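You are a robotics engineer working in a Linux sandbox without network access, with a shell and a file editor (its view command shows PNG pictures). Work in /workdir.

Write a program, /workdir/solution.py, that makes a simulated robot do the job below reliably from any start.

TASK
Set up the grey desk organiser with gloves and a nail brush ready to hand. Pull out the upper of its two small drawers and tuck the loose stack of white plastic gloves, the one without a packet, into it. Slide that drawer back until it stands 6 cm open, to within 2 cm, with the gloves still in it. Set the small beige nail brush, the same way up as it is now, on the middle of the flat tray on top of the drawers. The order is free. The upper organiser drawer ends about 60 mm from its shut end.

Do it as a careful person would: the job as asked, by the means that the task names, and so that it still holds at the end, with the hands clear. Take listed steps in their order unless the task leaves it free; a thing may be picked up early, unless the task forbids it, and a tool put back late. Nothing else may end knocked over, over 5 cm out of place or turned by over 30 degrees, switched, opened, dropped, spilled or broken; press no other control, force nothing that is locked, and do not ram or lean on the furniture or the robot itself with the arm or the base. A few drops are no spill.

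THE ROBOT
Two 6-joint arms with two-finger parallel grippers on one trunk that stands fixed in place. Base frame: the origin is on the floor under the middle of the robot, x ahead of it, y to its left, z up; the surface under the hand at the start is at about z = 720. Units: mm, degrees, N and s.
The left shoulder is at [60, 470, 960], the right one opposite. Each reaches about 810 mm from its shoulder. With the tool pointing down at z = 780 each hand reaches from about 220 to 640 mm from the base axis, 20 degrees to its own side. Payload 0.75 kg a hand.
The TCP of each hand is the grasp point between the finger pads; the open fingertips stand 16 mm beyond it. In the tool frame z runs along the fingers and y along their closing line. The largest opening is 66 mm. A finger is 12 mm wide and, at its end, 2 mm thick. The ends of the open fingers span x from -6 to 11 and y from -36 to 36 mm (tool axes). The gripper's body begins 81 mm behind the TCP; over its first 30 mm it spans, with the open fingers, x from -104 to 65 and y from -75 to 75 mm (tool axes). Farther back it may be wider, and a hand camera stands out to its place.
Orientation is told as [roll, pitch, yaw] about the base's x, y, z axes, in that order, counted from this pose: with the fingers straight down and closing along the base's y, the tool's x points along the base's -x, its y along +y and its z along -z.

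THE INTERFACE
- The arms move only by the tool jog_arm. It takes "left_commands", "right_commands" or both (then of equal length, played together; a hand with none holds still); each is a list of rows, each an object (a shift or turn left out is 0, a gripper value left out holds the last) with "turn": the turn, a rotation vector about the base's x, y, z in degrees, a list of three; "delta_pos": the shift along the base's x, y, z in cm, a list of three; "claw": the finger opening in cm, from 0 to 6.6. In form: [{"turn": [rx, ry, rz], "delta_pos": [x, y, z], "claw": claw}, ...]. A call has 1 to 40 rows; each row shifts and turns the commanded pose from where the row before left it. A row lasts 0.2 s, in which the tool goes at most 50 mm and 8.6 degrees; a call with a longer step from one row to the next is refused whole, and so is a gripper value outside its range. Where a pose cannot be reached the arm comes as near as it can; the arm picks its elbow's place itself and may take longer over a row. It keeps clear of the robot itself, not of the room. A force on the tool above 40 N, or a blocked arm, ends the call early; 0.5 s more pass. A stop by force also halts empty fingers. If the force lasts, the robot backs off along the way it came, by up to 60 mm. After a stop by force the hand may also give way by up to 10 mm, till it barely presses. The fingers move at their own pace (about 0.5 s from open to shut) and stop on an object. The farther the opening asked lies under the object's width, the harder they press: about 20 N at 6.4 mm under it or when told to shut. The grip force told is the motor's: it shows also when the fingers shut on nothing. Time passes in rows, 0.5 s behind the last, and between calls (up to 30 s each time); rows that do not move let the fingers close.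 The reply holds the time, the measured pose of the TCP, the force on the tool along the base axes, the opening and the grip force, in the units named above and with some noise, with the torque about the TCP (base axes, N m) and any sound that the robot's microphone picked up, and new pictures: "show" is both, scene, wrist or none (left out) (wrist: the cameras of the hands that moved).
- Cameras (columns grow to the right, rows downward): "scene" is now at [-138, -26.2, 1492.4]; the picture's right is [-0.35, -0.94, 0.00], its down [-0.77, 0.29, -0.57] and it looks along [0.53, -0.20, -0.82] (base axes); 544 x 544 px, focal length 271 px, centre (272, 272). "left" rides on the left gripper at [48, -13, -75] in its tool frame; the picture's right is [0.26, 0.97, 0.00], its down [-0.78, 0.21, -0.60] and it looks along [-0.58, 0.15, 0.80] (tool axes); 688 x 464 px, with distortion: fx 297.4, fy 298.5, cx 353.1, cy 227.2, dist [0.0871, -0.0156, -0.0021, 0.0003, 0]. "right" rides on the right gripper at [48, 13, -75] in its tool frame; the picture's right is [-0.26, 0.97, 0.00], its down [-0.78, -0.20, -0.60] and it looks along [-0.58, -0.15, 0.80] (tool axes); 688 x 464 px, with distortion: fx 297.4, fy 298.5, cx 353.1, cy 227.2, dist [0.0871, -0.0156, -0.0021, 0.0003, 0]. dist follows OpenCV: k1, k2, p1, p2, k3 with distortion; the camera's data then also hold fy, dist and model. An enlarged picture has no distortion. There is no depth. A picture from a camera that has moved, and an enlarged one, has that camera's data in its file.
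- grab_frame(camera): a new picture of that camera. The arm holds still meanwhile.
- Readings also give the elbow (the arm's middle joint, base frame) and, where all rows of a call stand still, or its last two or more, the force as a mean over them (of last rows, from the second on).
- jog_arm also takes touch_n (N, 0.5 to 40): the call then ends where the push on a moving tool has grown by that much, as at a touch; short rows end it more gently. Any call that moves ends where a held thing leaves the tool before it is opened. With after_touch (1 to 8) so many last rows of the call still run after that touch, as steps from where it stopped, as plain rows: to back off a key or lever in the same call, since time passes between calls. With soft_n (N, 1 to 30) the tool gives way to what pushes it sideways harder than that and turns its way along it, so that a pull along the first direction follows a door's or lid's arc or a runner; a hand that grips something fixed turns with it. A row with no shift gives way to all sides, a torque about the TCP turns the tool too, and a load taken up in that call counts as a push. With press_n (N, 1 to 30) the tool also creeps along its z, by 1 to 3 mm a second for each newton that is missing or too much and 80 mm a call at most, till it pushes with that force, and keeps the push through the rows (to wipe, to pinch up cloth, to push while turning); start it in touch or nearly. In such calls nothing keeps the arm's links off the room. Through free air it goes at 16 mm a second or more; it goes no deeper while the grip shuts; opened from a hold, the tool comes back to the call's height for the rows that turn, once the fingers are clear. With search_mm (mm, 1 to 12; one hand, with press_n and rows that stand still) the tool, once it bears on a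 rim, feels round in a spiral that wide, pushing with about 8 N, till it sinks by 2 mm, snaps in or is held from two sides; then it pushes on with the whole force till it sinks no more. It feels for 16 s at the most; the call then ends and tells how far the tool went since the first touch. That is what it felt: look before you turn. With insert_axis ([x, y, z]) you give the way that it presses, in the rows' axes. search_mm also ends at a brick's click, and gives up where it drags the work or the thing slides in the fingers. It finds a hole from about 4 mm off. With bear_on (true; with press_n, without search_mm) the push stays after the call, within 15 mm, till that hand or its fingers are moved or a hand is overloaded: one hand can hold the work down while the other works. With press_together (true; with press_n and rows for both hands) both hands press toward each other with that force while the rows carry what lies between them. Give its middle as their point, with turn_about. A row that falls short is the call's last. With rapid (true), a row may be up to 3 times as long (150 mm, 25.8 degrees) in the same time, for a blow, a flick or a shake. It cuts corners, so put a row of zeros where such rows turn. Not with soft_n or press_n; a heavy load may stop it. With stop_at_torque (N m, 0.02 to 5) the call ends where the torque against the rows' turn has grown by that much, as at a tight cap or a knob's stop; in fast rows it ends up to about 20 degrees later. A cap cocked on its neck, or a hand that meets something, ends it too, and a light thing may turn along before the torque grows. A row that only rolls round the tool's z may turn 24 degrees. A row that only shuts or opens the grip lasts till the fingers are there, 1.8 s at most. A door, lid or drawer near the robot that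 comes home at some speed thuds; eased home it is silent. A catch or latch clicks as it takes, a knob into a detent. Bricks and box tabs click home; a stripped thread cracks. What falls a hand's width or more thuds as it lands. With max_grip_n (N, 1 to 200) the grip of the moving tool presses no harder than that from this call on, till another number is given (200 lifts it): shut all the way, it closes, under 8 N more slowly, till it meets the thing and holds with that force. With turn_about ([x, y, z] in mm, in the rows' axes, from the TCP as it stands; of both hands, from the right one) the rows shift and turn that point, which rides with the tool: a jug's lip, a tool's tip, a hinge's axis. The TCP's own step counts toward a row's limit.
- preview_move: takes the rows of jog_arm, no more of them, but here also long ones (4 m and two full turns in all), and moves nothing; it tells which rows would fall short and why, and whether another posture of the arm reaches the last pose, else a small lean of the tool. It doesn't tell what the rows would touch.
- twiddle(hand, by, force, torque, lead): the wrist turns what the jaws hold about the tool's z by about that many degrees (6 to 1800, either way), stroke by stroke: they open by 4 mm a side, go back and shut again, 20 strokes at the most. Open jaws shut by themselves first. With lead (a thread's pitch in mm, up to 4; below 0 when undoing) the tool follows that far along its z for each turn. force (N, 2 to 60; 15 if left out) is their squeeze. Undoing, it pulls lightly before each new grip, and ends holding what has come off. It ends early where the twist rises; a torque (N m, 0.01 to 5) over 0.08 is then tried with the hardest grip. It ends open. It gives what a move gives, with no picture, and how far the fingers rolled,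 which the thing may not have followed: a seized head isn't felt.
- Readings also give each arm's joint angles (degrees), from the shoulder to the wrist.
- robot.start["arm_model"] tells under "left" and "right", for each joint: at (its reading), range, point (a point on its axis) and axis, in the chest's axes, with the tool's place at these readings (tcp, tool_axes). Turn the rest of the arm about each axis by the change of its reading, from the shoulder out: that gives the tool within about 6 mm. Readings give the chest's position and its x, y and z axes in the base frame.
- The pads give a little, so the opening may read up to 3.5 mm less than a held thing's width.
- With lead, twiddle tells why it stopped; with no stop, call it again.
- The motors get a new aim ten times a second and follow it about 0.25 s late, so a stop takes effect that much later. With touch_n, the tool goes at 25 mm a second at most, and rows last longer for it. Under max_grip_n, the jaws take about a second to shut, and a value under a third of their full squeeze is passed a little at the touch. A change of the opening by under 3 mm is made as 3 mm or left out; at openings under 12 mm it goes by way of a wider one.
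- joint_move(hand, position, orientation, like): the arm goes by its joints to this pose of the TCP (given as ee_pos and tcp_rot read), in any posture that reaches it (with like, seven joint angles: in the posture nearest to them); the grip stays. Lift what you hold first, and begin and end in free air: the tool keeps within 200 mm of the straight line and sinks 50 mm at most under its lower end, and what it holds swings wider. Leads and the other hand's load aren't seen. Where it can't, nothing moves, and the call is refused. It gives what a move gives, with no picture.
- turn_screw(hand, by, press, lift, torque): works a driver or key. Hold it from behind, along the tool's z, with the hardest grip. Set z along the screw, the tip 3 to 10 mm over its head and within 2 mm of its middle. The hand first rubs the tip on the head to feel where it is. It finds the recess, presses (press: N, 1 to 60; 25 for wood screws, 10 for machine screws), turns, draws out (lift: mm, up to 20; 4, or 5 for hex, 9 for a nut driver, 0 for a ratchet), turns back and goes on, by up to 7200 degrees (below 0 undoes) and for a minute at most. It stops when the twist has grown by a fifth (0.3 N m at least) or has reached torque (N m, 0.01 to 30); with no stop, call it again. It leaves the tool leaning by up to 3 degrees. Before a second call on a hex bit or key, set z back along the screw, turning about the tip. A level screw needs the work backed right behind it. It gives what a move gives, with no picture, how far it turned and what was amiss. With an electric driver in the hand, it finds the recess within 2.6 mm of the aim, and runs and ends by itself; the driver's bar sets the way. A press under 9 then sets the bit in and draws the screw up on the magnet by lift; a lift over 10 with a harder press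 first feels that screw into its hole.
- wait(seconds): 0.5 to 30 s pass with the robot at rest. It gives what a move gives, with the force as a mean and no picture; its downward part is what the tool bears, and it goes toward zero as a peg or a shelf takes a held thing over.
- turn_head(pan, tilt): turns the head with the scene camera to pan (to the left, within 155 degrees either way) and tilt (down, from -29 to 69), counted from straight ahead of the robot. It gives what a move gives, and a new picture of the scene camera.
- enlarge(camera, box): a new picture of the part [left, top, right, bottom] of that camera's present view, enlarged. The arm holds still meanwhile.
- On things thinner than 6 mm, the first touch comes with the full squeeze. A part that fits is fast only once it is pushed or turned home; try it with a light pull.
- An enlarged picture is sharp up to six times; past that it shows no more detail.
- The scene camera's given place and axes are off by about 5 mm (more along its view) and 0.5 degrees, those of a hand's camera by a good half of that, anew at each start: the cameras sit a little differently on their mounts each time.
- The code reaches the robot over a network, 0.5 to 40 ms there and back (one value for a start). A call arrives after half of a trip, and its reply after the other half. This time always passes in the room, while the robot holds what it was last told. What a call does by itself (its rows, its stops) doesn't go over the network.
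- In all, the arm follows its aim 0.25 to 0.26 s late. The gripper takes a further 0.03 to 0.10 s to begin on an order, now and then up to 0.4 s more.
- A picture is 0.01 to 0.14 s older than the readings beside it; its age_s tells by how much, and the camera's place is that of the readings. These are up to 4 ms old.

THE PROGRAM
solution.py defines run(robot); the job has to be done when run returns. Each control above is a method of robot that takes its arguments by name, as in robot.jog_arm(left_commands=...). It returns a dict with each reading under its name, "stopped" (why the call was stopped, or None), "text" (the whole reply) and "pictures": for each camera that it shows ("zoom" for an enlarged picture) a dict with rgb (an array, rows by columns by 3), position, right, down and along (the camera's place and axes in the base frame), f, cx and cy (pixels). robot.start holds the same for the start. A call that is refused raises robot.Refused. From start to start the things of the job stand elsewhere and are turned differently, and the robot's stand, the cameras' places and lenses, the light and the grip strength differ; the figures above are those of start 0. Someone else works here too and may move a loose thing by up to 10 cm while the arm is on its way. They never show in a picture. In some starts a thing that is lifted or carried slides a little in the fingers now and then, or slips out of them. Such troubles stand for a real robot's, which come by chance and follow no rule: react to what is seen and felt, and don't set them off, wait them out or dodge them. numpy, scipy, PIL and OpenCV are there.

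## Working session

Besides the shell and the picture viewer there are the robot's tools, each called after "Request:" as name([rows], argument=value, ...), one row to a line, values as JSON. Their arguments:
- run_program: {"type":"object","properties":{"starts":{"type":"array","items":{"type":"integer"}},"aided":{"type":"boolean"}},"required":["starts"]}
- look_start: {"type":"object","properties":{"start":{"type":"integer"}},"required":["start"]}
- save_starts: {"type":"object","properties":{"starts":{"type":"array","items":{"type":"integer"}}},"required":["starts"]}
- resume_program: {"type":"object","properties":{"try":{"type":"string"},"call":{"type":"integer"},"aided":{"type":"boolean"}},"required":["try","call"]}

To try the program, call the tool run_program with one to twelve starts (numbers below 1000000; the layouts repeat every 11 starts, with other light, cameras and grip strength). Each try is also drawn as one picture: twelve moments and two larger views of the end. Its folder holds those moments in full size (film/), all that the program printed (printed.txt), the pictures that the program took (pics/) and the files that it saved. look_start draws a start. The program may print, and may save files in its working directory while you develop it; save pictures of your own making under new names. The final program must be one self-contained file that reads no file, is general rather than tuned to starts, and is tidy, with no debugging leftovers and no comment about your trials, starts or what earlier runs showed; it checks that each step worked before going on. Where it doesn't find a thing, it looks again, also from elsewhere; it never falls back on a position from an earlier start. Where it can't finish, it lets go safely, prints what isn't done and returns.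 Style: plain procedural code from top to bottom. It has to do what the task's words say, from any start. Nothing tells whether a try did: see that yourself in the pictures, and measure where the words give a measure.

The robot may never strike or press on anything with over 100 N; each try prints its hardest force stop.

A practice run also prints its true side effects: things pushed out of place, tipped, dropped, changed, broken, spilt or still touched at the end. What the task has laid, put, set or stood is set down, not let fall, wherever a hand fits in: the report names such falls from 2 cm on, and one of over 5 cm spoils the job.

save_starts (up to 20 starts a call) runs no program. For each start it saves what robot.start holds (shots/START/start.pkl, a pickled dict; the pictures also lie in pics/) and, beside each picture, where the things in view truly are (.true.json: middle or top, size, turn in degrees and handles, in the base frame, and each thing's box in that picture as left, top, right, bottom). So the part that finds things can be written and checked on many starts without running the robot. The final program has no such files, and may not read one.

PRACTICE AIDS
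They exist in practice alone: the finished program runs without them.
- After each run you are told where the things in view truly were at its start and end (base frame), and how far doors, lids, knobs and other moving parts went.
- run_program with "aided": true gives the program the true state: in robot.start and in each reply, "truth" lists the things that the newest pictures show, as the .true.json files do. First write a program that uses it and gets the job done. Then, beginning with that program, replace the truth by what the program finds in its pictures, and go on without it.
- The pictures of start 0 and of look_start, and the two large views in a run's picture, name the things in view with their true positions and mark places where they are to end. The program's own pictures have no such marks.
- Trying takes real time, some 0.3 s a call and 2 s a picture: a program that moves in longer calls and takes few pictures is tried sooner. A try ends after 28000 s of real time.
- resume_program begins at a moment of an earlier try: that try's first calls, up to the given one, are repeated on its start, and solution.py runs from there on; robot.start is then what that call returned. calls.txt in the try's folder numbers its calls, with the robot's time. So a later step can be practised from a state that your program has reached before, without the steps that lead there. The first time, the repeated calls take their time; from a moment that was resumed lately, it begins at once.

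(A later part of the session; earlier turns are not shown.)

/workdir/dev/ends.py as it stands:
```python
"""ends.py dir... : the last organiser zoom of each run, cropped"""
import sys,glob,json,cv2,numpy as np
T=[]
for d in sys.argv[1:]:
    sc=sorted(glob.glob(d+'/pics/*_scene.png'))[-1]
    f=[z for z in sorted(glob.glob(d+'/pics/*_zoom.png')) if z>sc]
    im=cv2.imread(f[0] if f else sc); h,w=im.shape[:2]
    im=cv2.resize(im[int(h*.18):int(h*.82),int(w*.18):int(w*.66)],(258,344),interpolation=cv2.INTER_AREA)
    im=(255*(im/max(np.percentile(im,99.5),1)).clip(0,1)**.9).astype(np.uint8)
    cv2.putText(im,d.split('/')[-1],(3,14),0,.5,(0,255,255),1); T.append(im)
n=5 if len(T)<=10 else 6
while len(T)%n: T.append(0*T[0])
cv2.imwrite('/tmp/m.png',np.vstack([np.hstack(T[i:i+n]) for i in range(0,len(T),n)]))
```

Request:
run_program(starts=[196,207,218,229,240,197,201,198,199,215])

```text
start 196: the program ran to its end; ended at 255 s after 169 calls; force stops 0; side effects: none; picture: runs/059_start196/film.png
truly, at the start (base frame, mm): upper organiser drawer middle [545.0, 44.0, 789.0], slid to 0.0 (shut 0.0, open 145.0); loose stack of plastic gloves middle [279.0, -293.0, 723.0], its own corners [[222.0, -226.0, 722.0], [220.0, -359.0, 723.0], [359.0, -349.0, 723.0], [339.0, -218.0, 722.0]], 100% lying open; nail brush middle [269.0, 247.0, 737.0], turned 175.0 degrees; top tray of the organiser top [550.0, 44.0, 826.0], turned -90.0 degrees; desk organiser middle [550.0, -44.0, 776.0], turned -90.0 degrees; lower organiser drawer middle [545.0, 44.0, 739.0], slid to 0.0 (shut 0.0, open 145.0); packet of large gloves middle [461.0, 392.0, 723.0], its own corners [[347.0, 300.0, 721.0], [463.0, 305.0, 720.0], [463.0, 480.0, 720.0], [349.0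, 484.0, 726.0]], 75% lying open
truly, at the end (base frame, mm): upper organiser drawer middle [482.0, 44.0, 789.0], slid to 64.9 (shut 0.0, open 145.0); loose stack of plastic gloves middle [462.0, 53.0, 791.0], its own corners [[410.0, 17.0, 781.0], [399.0, 32.0, 786.0], [534.0, 25.0, 785.0], [521.0, 0.0, 782.0]], 76% lying open; upper drawer top [483.0, 44.0, 778.0], turned -91.0 degrees; nail brush middle [548.0, 44.0, 843.0], turned -14.0 degrees; top tray of the organiser top [552.0, 43.0, 826.0], turned -91.0 degrees
truly, parts that move: upper organiser drawer slides from 0 (shut) to 145 (open) mm: 0 at the start, 0 to 145 on the way, 64.9 at the end; lower organiser drawer slides from 0 (shut) to 145 (open) mm: 0 at the start, 0 to 0.4 on the way, 0.3 at the end
Done.

start 207: the program ran to its end; ended at 295 s after 203 calls; force stops 0; side effects: none; picture: runs/059_start207/film.png
truly, at the start (base frame, mm): upper organiser drawer middle [545.0, 44.0, 789.0], slid to 0.0 (shut 0.0, open 145.0); loose stack of plastic gloves middle [279.0, -293.0, 723.0], its own corners [[222.0, -226.0, 722.0], [219.0, -359.0, 723.0], [359.0, -349.0, 723.0], [339.0, -218.0, 722.0]], 100% lying open; nail brush middle [269.0, 247.0, 737.0], turned 175.0 degrees; top tray of the organiser top [550.0, 44.0, 826.0], turned -90.0 degrees; desk organiser middle [550.0, -44.0, 776.0], turned -90.0 degrees; lower organiser drawer middle [545.0, 44.0, 739.0], slid to 0.0 (shut 0.0, open 145.0); packet of large gloves middle [461.0, 392.0, 723.0], its own corners [[348.0, 299.0, 721.0], [463.0, 305.0, 720.0], [463.0, 480.0, 720.0], [349.0, 484.0, 726.0]], 75% lying open
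truly, at the end (base frame, mm): upper organiser drawer middle [485.0, 44.0, 789.0], slid to 62.6 (shut 0.0, open 145.0); loose stack of plastic gloves middle [468.0, 56.0, 793.0], its own corners [[443.0, 55.0, 786.0], [424.0, 14.0, 813.0], [531.0, 64.0, 809.0], [542.0, 88.0, 782.0]], 65% lying open; upper drawer top [486.0, 44.0, 778.0], turned -90.0 degrees; nail brush middle [556.0, 40.0, 843.0], turned -13.0 degrees; top tray of the organiser top [552.0, 44.0, 826.0], turned -90.0 degrees
truly, parts that move: upper organiser drawer slides from 0 (shut) to 145 (open) mm: 0 at the start, 0 to 144.5 on the way, 62.6 at the end; lower organiser drawer slides from 0 (shut) to 145 (open) mm: 0 at the start, 0 to 0.1 on the way, 0.1 at the end
Setback: the fingers caught only the gloves' upper half
Done.

start 218: the program ran to its end; ended at 260 s after 185 calls; force stops 0; side effects: none; picture: runs/059_start218/film.png
truly, at the start (base frame, mm): upper organiser drawer middle [545.0, 44.0, 789.0], slid to 0.0 (shut 0.0, open 145.0); loose stack of plastic gloves middle [279.0, -293.0, 723.0], its own corners [[222.0, -226.0, 722.0], [219.0, -359.0, 723.0], [359.0, -349.0, 723.0], [339.0, -218.0, 722.0]], 100% lying open; nail brush middle [269.0, 247.0, 737.0], turned 175.0 degrees; top tray of the organiser top [550.0, 44.0, 826.0], turned -90.0 degrees; packet of large gloves middle [461.0, 392.0, 723.0], its own corners [[348.0, 299.0, 721.0], [463.0, 305.0, 720.0], [463.0, 480.0, 720.0], [349.0, 484.0, 726.0]], 75% lying open; lower organiser drawer middle [545.0, 44.0, 739.0], slid to 0.0 (shut 0.0, open 145.0); desk organiser middle [550.0, -44.0, 776.0], turned -90.0 degrees
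truly, at the end (base frame, mm): upper organiser drawer middle [485.0, 44.0, 789.0], slid to 62.7 (shut 0.0, open 145.0); loose stack of plastic gloves middle [456.0, 57.0, 792.0], its own corners [[411.0, 61.0, 781.0], [418.0, 0.0, 782.0], [541.0, 48.0, 787.0], [489.0, 14.0, 782.0]], 65% lying open; upper drawer top [486.0, 44.0, 778.0], turned -90.0 degrees; nail brush middle [552.0, 44.0, 843.0], turned -13.0 degrees; top tray of the organiser top [552.0, 44.0, 826.0], turned -90.0 degrees
truly, parts that move: upper organiser drawer slides from 0 (shut) to 145 (open) mm: 0 at the start, 0 to 145 on the way, 62.7 at the end; lower organiser drawer slides from 0 (shut) to 145 (open) mm: 0 at the start, 0 to 0.4 on the way, 0.4 at the end
Done.

start 229: the program ran to its end; ended at 257 s after 176 calls; force stops 0; side effects: none; picture: runs/059_start229/film.png
truly, at the start (base frame, mm): upper organiser drawer middle [545.0, 44.0, 789.0], slid to 0.0 (shut 0.0, open 145.0); loose stack of plastic gloves middle [279.0, -293.0, 723.0], its own corners [[222.0, -226.0, 722.0], [220.0, -359.0, 723.0], [359.0, -349.0, 723.0], [339.0, -218.0, 722.0]], 100% lying open; nail brush middle [269.0, 247.0, 737.0], turned 175.0 degrees; top tray of the organiser top [550.0, 44.0, 826.0], turned -90.0 degrees; desk organiser middle [550.0, -44.0, 776.0], turned -90.0 degrees; lower organiser drawer middle [545.0, 44.0, 739.0], slid to 0.0 (shut 0.0, open 145.0)
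truly, at the end (base frame, mm): upper organiser drawer middle [484.0, 44.0, 789.0], slid to 62.1 (shut 0.0, open 145.0); loose stack of plastic gloves middle [464.0, 50.0, 789.0], its own corners [[407.0, 31.0, 782.0], [401.0, 11.0, 783.0], [540.0, 11.0, 782.0], [524.0, 21.0, 782.0]], 74% lying open; upper drawer top [485.0, 44.0, 778.0], turned -90.0 degrees; nail brush middle [551.0, 44.0, 843.0], turned -13.0 degrees; top tray of the organiser top [551.0, 44.0, 826.0], turned -90.0 degrees
truly, parts that move: upper organiser drawer slides from 0 (shut) to 145 (open) mm: 0 at the start, 0 to 145 on the way, 62.1 at the end; lower organiser drawer slides from 0 (shut) to 145 (open) mm: 0 at the start, 0 to 0.3 on the way, 0.3 at the end
Done.

start 240: the program ran to its end; ended at 260 s after 183 calls; force stops 0; side effects: none; picture: runs/059_start240/film.png
truly, at the start (base frame, mm): upper organiser drawer middle [545.0, 44.0, 789.0], slid to 0.0 (shut 0.0, open 145.0); loose stack of plastic gloves middle [279.0, -293.0, 723.0], its own corners [[222.0, -226.0, 722.0], [220.0, -359.0, 723.0], [359.0, -349.0, 723.0], [339.0, -218.0, 722.0]], 100% lying open; nail brush middle [269.0, 247.0, 737.0], turned 175.0 degrees; top tray of the organiser top [550.0, 44.0, 826.0], turned -90.0 degrees; desk organiser middle [550.0, -44.0, 776.0], turned -90.0 degrees; lower organiser drawer middle [545.0, 44.0, 739.0], slid to 0.0 (shut 0.0, open 145.0); packet of large gloves middle [461.0, 392.0, 723.0], its own corners [[347.0, 300.0, 721.0], [463.0, 305.0, 720.0], [463.0, 480.0, 720.0], [349.0, 484.0, 726.0]], 75% lying open
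truly, at the end (base frame, mm): upper organiser drawer middle [481.0, 45.0, 789.0], slid to 64.8 (shut 0.0, open 145.0); loose stack of plastic gloves middle [453.0, 55.0, 793.0], its own corners [[402.0, 45.0, 782.0], [415.0, 4.0, 782.0], [538.0, 43.0, 783.0], [500.0, 9.0, 785.0]], 68% lying open; upper drawer top [482.0, 45.0, 778.0], turned -90.0 degrees; nail brush middle [550.0, 45.0, 843.0], turned -14.0 degrees; top tray of the organiser top [551.0, 45.0, 826.0], turned -90.0 degrees
truly, parts that move: upper organiser drawer slides from 0 (shut) to 145 (open) mm: 0 at the start, 0 to 145 on the way, 64.8 at the end; lower organiser drawer slides from 0 (shut) to 145 (open) mm: 0 at the start, 0 to 0.3 on the way, 0.3 at the end
Done.

start 197: the program ran to its end; ended at 225 s after 164 calls; force stops 0; side effects: none; picture: runs/059_start197/film.png
truly, at the start (base frame, mm): upper organiser drawer middle [545.0, -17.0, 789.0], slid to 0.0 (shut 0.0, open 145.0); loose stack of plastic gloves middle [279.0, -343.0, 723.0], its own corners [[222.0, -276.0, 722.0], [219.0, -409.0, 723.0], [359.0, -399.0, 723.0], [339.0, -268.0, 722.0]], 100% lying open; nail brush middle [240.0, 20.0, 737.0], turned 154.0 degrees; top tray of the organiser top [550.0, -17.0, 826.0], turned -90.0 degrees; lower organiser drawer middle [545.0, -17.0, 739.0], slid to 0.0 (shut 0.0, open 145.0); desk organiser middle [550.0, -105.0, 776.0], turned -90.0 degrees; packet of large gloves middle [461.0, 342.0, 723.0], its own corners [[348.0, 249.0, 721.0], [463.0, 255.0, 720.0], [463.0, 430.0, 720.0], [349.0, 434.0, 726.0]], 75% lying open
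truly, at the end (base frame, mm): upper organiser drawer middle [489.0, -17.0, 789.0], slid to 58.6 (shut 0.0, open 145.0); loose stack of plastic gloves middle [473.0, -6.0, 790.0], its own corners [[423.0, -33.0, 782.0], [409.0, -29.0, 792.0], [544.0, -31.0, 792.0], [529.0, -60.0, 782.0]], 78% lying open; upper drawer top [490.0, -17.0, 778.0], turned -90.0 degrees; nail brush middle [553.0, -17.0, 843.0], turned 12.0 degrees; top tray of the organiser top [552.0, -17.0, 826.0], turned -90.0 degrees
truly, parts that move: upper organiser drawer slides from 0 (shut) to 145 (open) mm: 0 at the start, 0 to 143.6 on the way, 58.6 at the end; lower organiser drawer slides from 0 (shut) to 145 (open) mm: 0 at the start, 0 to 0 on the way, 0 at the end
Done.

start 201: the program ran to its end; ended at 251 s after 174 calls; force stops 0; side effects: none; picture: runs/059_start201/film.png
truly, at the start (base frame, mm): upper organiser drawer middle [545.0, -15.0, 789.0], slid to 0.0 (shut 0.0, open 145.0); loose stack of plastic gloves middle [279.0, -393.0, 723.0], its own corners [[222.0, -326.0, 722.0], [219.0, -459.0, 723.0], [359.0, -449.0, 723.0], [339.0, -318.0, 722.0]], 100% lying open; nail brush middle [245.0, 206.0, 737.0], turned -19.0 degrees; top tray of the organiser top [550.0, -15.0, 826.0], turned -90.0 degrees; lower organiser drawer middle [545.0, -15.0, 739.0], slid to 0.0 (shut 0.0, open 145.0); packet of large gloves middle [461.0, 292.0, 723.0], its own corners [[348.0, 199.0, 721.0], [463.0, 205.0, 720.0], [463.0, 380.0, 720.0], [349.0, 384.0, 726.0]], 75% lying open; desk organiser middle [550.0, -103.0, 776.0], turned -90.0 degrees
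truly, at the end (base frame, mm): upper organiser drawer middle [486.0, -14.0, 789.0], slid to 60.4 (shut 0.0, open 145.0); loose stack of plastic gloves middle [470.0, -7.0, 790.0], its own corners [[411.0, -36.0, 782.0], [408.0, -41.0, 784.0], [546.0, -40.0, 782.0], [527.0, -49.0, 782.0]], 69% lying open; upper drawer top [487.0, -14.0, 778.0], turned -90.0 degrees; nail brush middle [552.0, -15.0, 843.0], turned 155.0 degrees; top tray of the organiser top [552.0, -15.0, 826.0], turned -90.0 degrees
truly, parts that move: upper organiser drawer slides from 0 (shut) to 145 (open) mm: 0 at the start, 0 to 145 on the way, 60.4 at the end; lower organiser drawer slides from 0 (shut) to 145 (open) mm: 0 at the start, 0 to 0.5 on the way, 0.5 at the end
Done.

start 198: the program ran to its end; ended at 317 s after 204 calls; force stops 0; side effects: none; picture: runs/059_start198/film.png
truly, at the start (base frame, mm): upper organiser drawer middle [545.0, -163.0, 789.0], slid to 0.0 (shut 0.0, open 145.0); loose stack of plastic gloves middle [279.0, -293.0, 723.0], its own corners [[222.0, -226.0, 722.0], [219.0, -359.0, 723.0], [359.0, -349.0, 723.0], [339.0, -218.0, 722.0]], 100% lying open; nail brush middle [415.0, 83.0, 737.0], turned 172.0 degrees; top tray of the organiser top [550.0, -163.0, 826.0], turned -90.0 degrees; desk organiser middle [550.0, -251.0, 776.0], turned -90.0 degrees; lower organiser drawer middle [545.0, -163.0, 739.0], slid to 0.0 (shut 0.0, open 145.0); pen middle [538.0, -615.0, 725.0], turned -84.0 degrees
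truly, at the end (base frame, mm): upper organiser drawer middle [487.0, -163.0, 789.0], slid to 59.6 (shut 0.0, open 145.0); loose stack of plastic gloves middle [469.0, -156.0, 789.0], its own corners [[416.0, -208.0, 782.0], [405.0, -180.0, 787.0], [543.0, -179.0, 785.0], [533.0, -207.0, 782.0]], 82% lying open; upper drawer top [488.0, -163.0, 778.0], turned -90.0 degrees; nail brush middle [557.0, -163.0, 843.0], turned -180.0 degrees; top tray of the organiser top [552.0, -164.0, 826.0], turned -90.0 degrees
truly, parts that move: upper organiser drawer slides from 0 (shut) to 145 (open) mm: 0 at the start, 0 to 145 on the way, 59.6 at the end; lower organiser drawer slides from 0 (shut) to 145 (open) mm: 0 at the start, 0 to 0.3 on the way, 0.3 at the end
Done.

start 199: the program ran to its end; ended at 287 s after 211 calls; force stops 0; side effects: none; picture: runs/059_start199/film.png
truly, at the start (base frame, mm): upper organiser drawer middle [642.0, 138.0, 789.0], slid to 0.0 (shut 0.0, open 145.0); loose stack of plastic gloves middle [329.0, -143.0, 723.0], its own corners [[272.0, -76.0, 722.0], [270.0, -209.0, 723.0], [409.0, -199.0, 723.0], [389.0, -68.0, 722.0]], 100% lying open; nail brush middle [365.0, 195.0, 737.0], turned -160.0 degrees; top tray of the organiser top [647.0, 138.0, 826.0], turned -90.0 degrees; packet of large gloves middle [511.0, 542.0, 723.0], its own corners [[397.0, 450.0, 721.0], [513.0, 455.0, 720.0], [513.0, 630.0, 720.0], [399.0, 634.0, 726.0]], 75% lying open; lower organiser drawer middle [642.0, 138.0, 739.0], slid to 0.0 (shut 0.0, open 145.0); desk organiser middle [647.0, 50.0, 776.0], turned -90.0 degrees
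truly, at the end (base frame, mm): upper organiser drawer middle [579.0, 138.0, 789.0], slid to 63.0 (shut 0.0, open 145.0); loose stack of plastic gloves middle [553.0, 151.0, 794.0], its own corners [[503.0, 153.0, 782.0], [505.0, 93.0, 784.0], [635.0, 141.0, 782.0], [604.0, 177.0, 787.0]], 68% lying open; upper drawer top [580.0, 138.0, 778.0], turned -90.0 degrees; nail brush middle [648.0, 138.0, 843.0], turned -12.0 degrees; top tray of the organiser top [647.0, 138.0, 826.0], turned -90.0 degrees
truly, parts that move: upper organiser drawer slides from 0 (shut) to 145 (open) mm: 0 at the start, 0 to 145 on the way, 63 at the end; lower organiser drawer slides from 0 (shut) to 145 (open) mm: 0 at the start, 0 to 0.1 on the way, 0.1 at the end
Done.

start 215: the program ran to its end; ended at 257 s after 179 calls; force stops 0; side effects: none; picture: runs/059_start215/film.png
truly, at the start (base frame, mm): upper organiser drawer middle [578.0, -525.0, 789.0], slid to 0.0 (shut 0.0, open 145.0); loose stack of plastic gloves middle [132.0, -475.0, 723.0], its own corners [[139.0, -388.0, 722.0], [43.0, -479.0, 723.0], [149.0, -571.0, 723.0], [227.0, -465.0, 722.0]], 100% lying open; nail brush middle [426.0, -303.0, 737.0], turned 138.0 degrees; top tray of the organiser top [582.0, -528.0, 826.0], turned -135.0 degrees
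truly, at the end (base frame, mm): upper organiser drawer middle [536.0, -484.0, 789.0], slid to 58.4 (shut 0.0, open 145.0); loose stack of plastic gloves middle [528.0, -465.0, 790.0], its own corners [[454.0, -465.0, 789.0], [465.0, -439.0, 788.0], [571.0, -528.0, 787.0], [541.0, -539.0, 782.0]], 82% lying open; upper drawer top [537.0, -484.0, 778.0], turned -135.0 degrees; nail brush middle [578.0, -527.0, 843.0], turned 135.0 degrees; top tray of the organiser top [581.0, -529.0, 826.0], turned -135.0 degrees
truly, parts that move: upper organiser drawer slides from 0 (shut) to 145 (open) mm: 0 at the start, 0 to 145 on the way, 58.4 at the end; lower organiser drawer slides from 0 (shut) to 145 (open) mm: 0 at the start, 0 to 0.1 on the way, 0.1 at the end
Done.
```

```bash
cd /workdir; python dev/ends.py runs/059_*; cp /tmp/m.png /tmp/e.png; for s in 057_start172 057_start173 057_start174 058_start191; do echo "== $s"; cat runs/$s/printed.txt | cut -c1-110; ls runs/$s/pics | grep -E "scene.png" | tr '\n' ' '; echo; done
```

```text
== 057_start172
Setback: the left arm was stopped: stopped in row 6 (left hand): the held thing left the tool; the commanded p
Done.
000_scene.png 008_scene.png 060_scene.png 108_scene.png 166_scene.png 195_scene.png 212_scene.png 253_scene.png 269_scene.png 
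== 057_start173
Setback: the right arm was stopped: stopped in row 8 (right hand): the held thing left the tool; the commanded
Setback: the brush lies otherwise than it seemed
Done.
000_scene.png 008_scene.png 052_scene.png 059_scene.png 061_scene.png 109_scene.png 171_scene.png 210_scene.png 249_scene.png 279_scene.png 296_scene.png 328_scene.png 346_scene.png 
== 057_start174
Setback: the left arm was stopped: stopped in row 10 (left hand): the held thing left the tool; the commanded 
Setback: the brush lies otherwise than it seemed
Setback: the left hand found nothing to bear on
Done.
000_scene.png 009_scene.png 057_scene.png 103_scene.png 156_scene.png 182_scene.png 200_scene.png 258_scene.png 278_scene.png 
== 058_start191
Setback: the right arm was stopped: stopped in row 7 (right hand): the held thing left the tool; the commanded
Done.
000_scene.png 007_scene.png 053_scene.png 105_scene.png 151_scene.png 188_scene.png 217_scene.png 233_scene.png 264_scene.png 281_scene.png 
```

View /tmp/e.png

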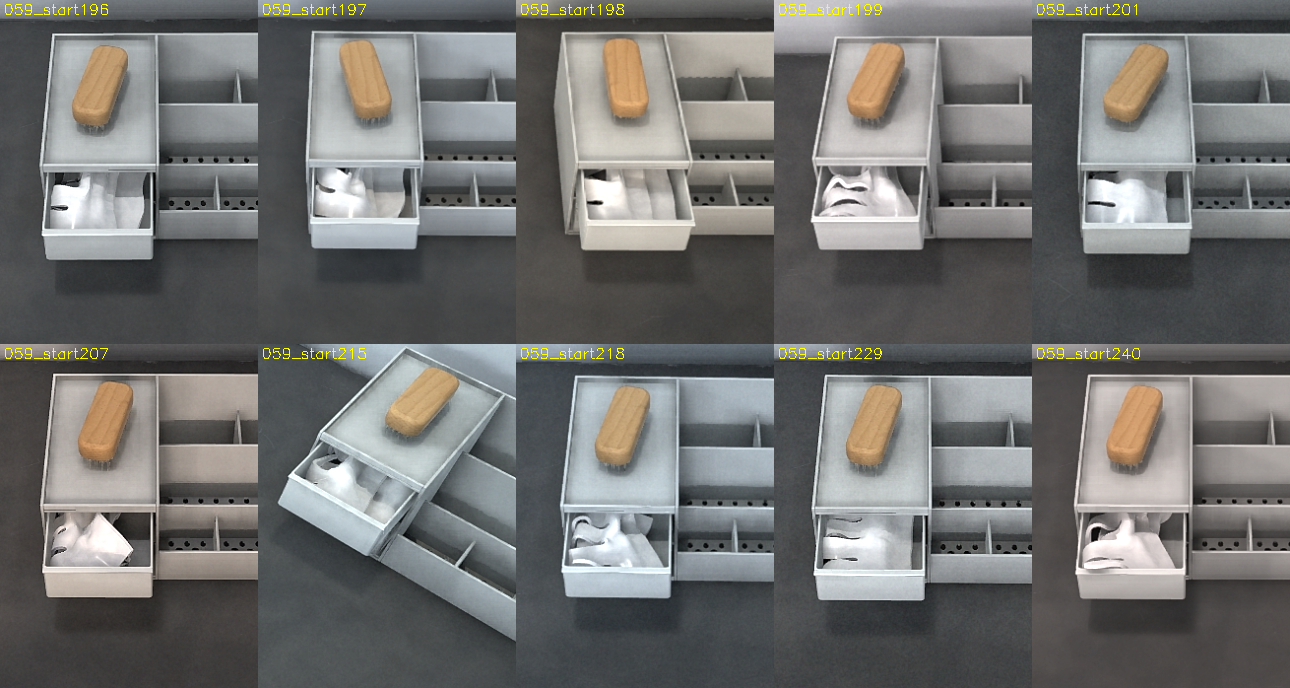

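```bash
cd /workdir && cmp solution.py dev/built_057.py && echo "identical to tested build" && python -c "import ast;ast.parse(open('solution.py').read());print('parses')" && wc -l solution.py && grep -nE "^(import|from) " solution.py; grep -nE "open\(|pickle|truth|imwrite|np\.load|np\.save" solution.py
```

```text
identical to tested build
parses
1914 solution.py
6:import cv2
7:import numpy as np
8:from scipy.ndimage import map_coordinates
9:from scipy.optimize import least_squares
10:from scipy.spatial.transform import Rotation
```

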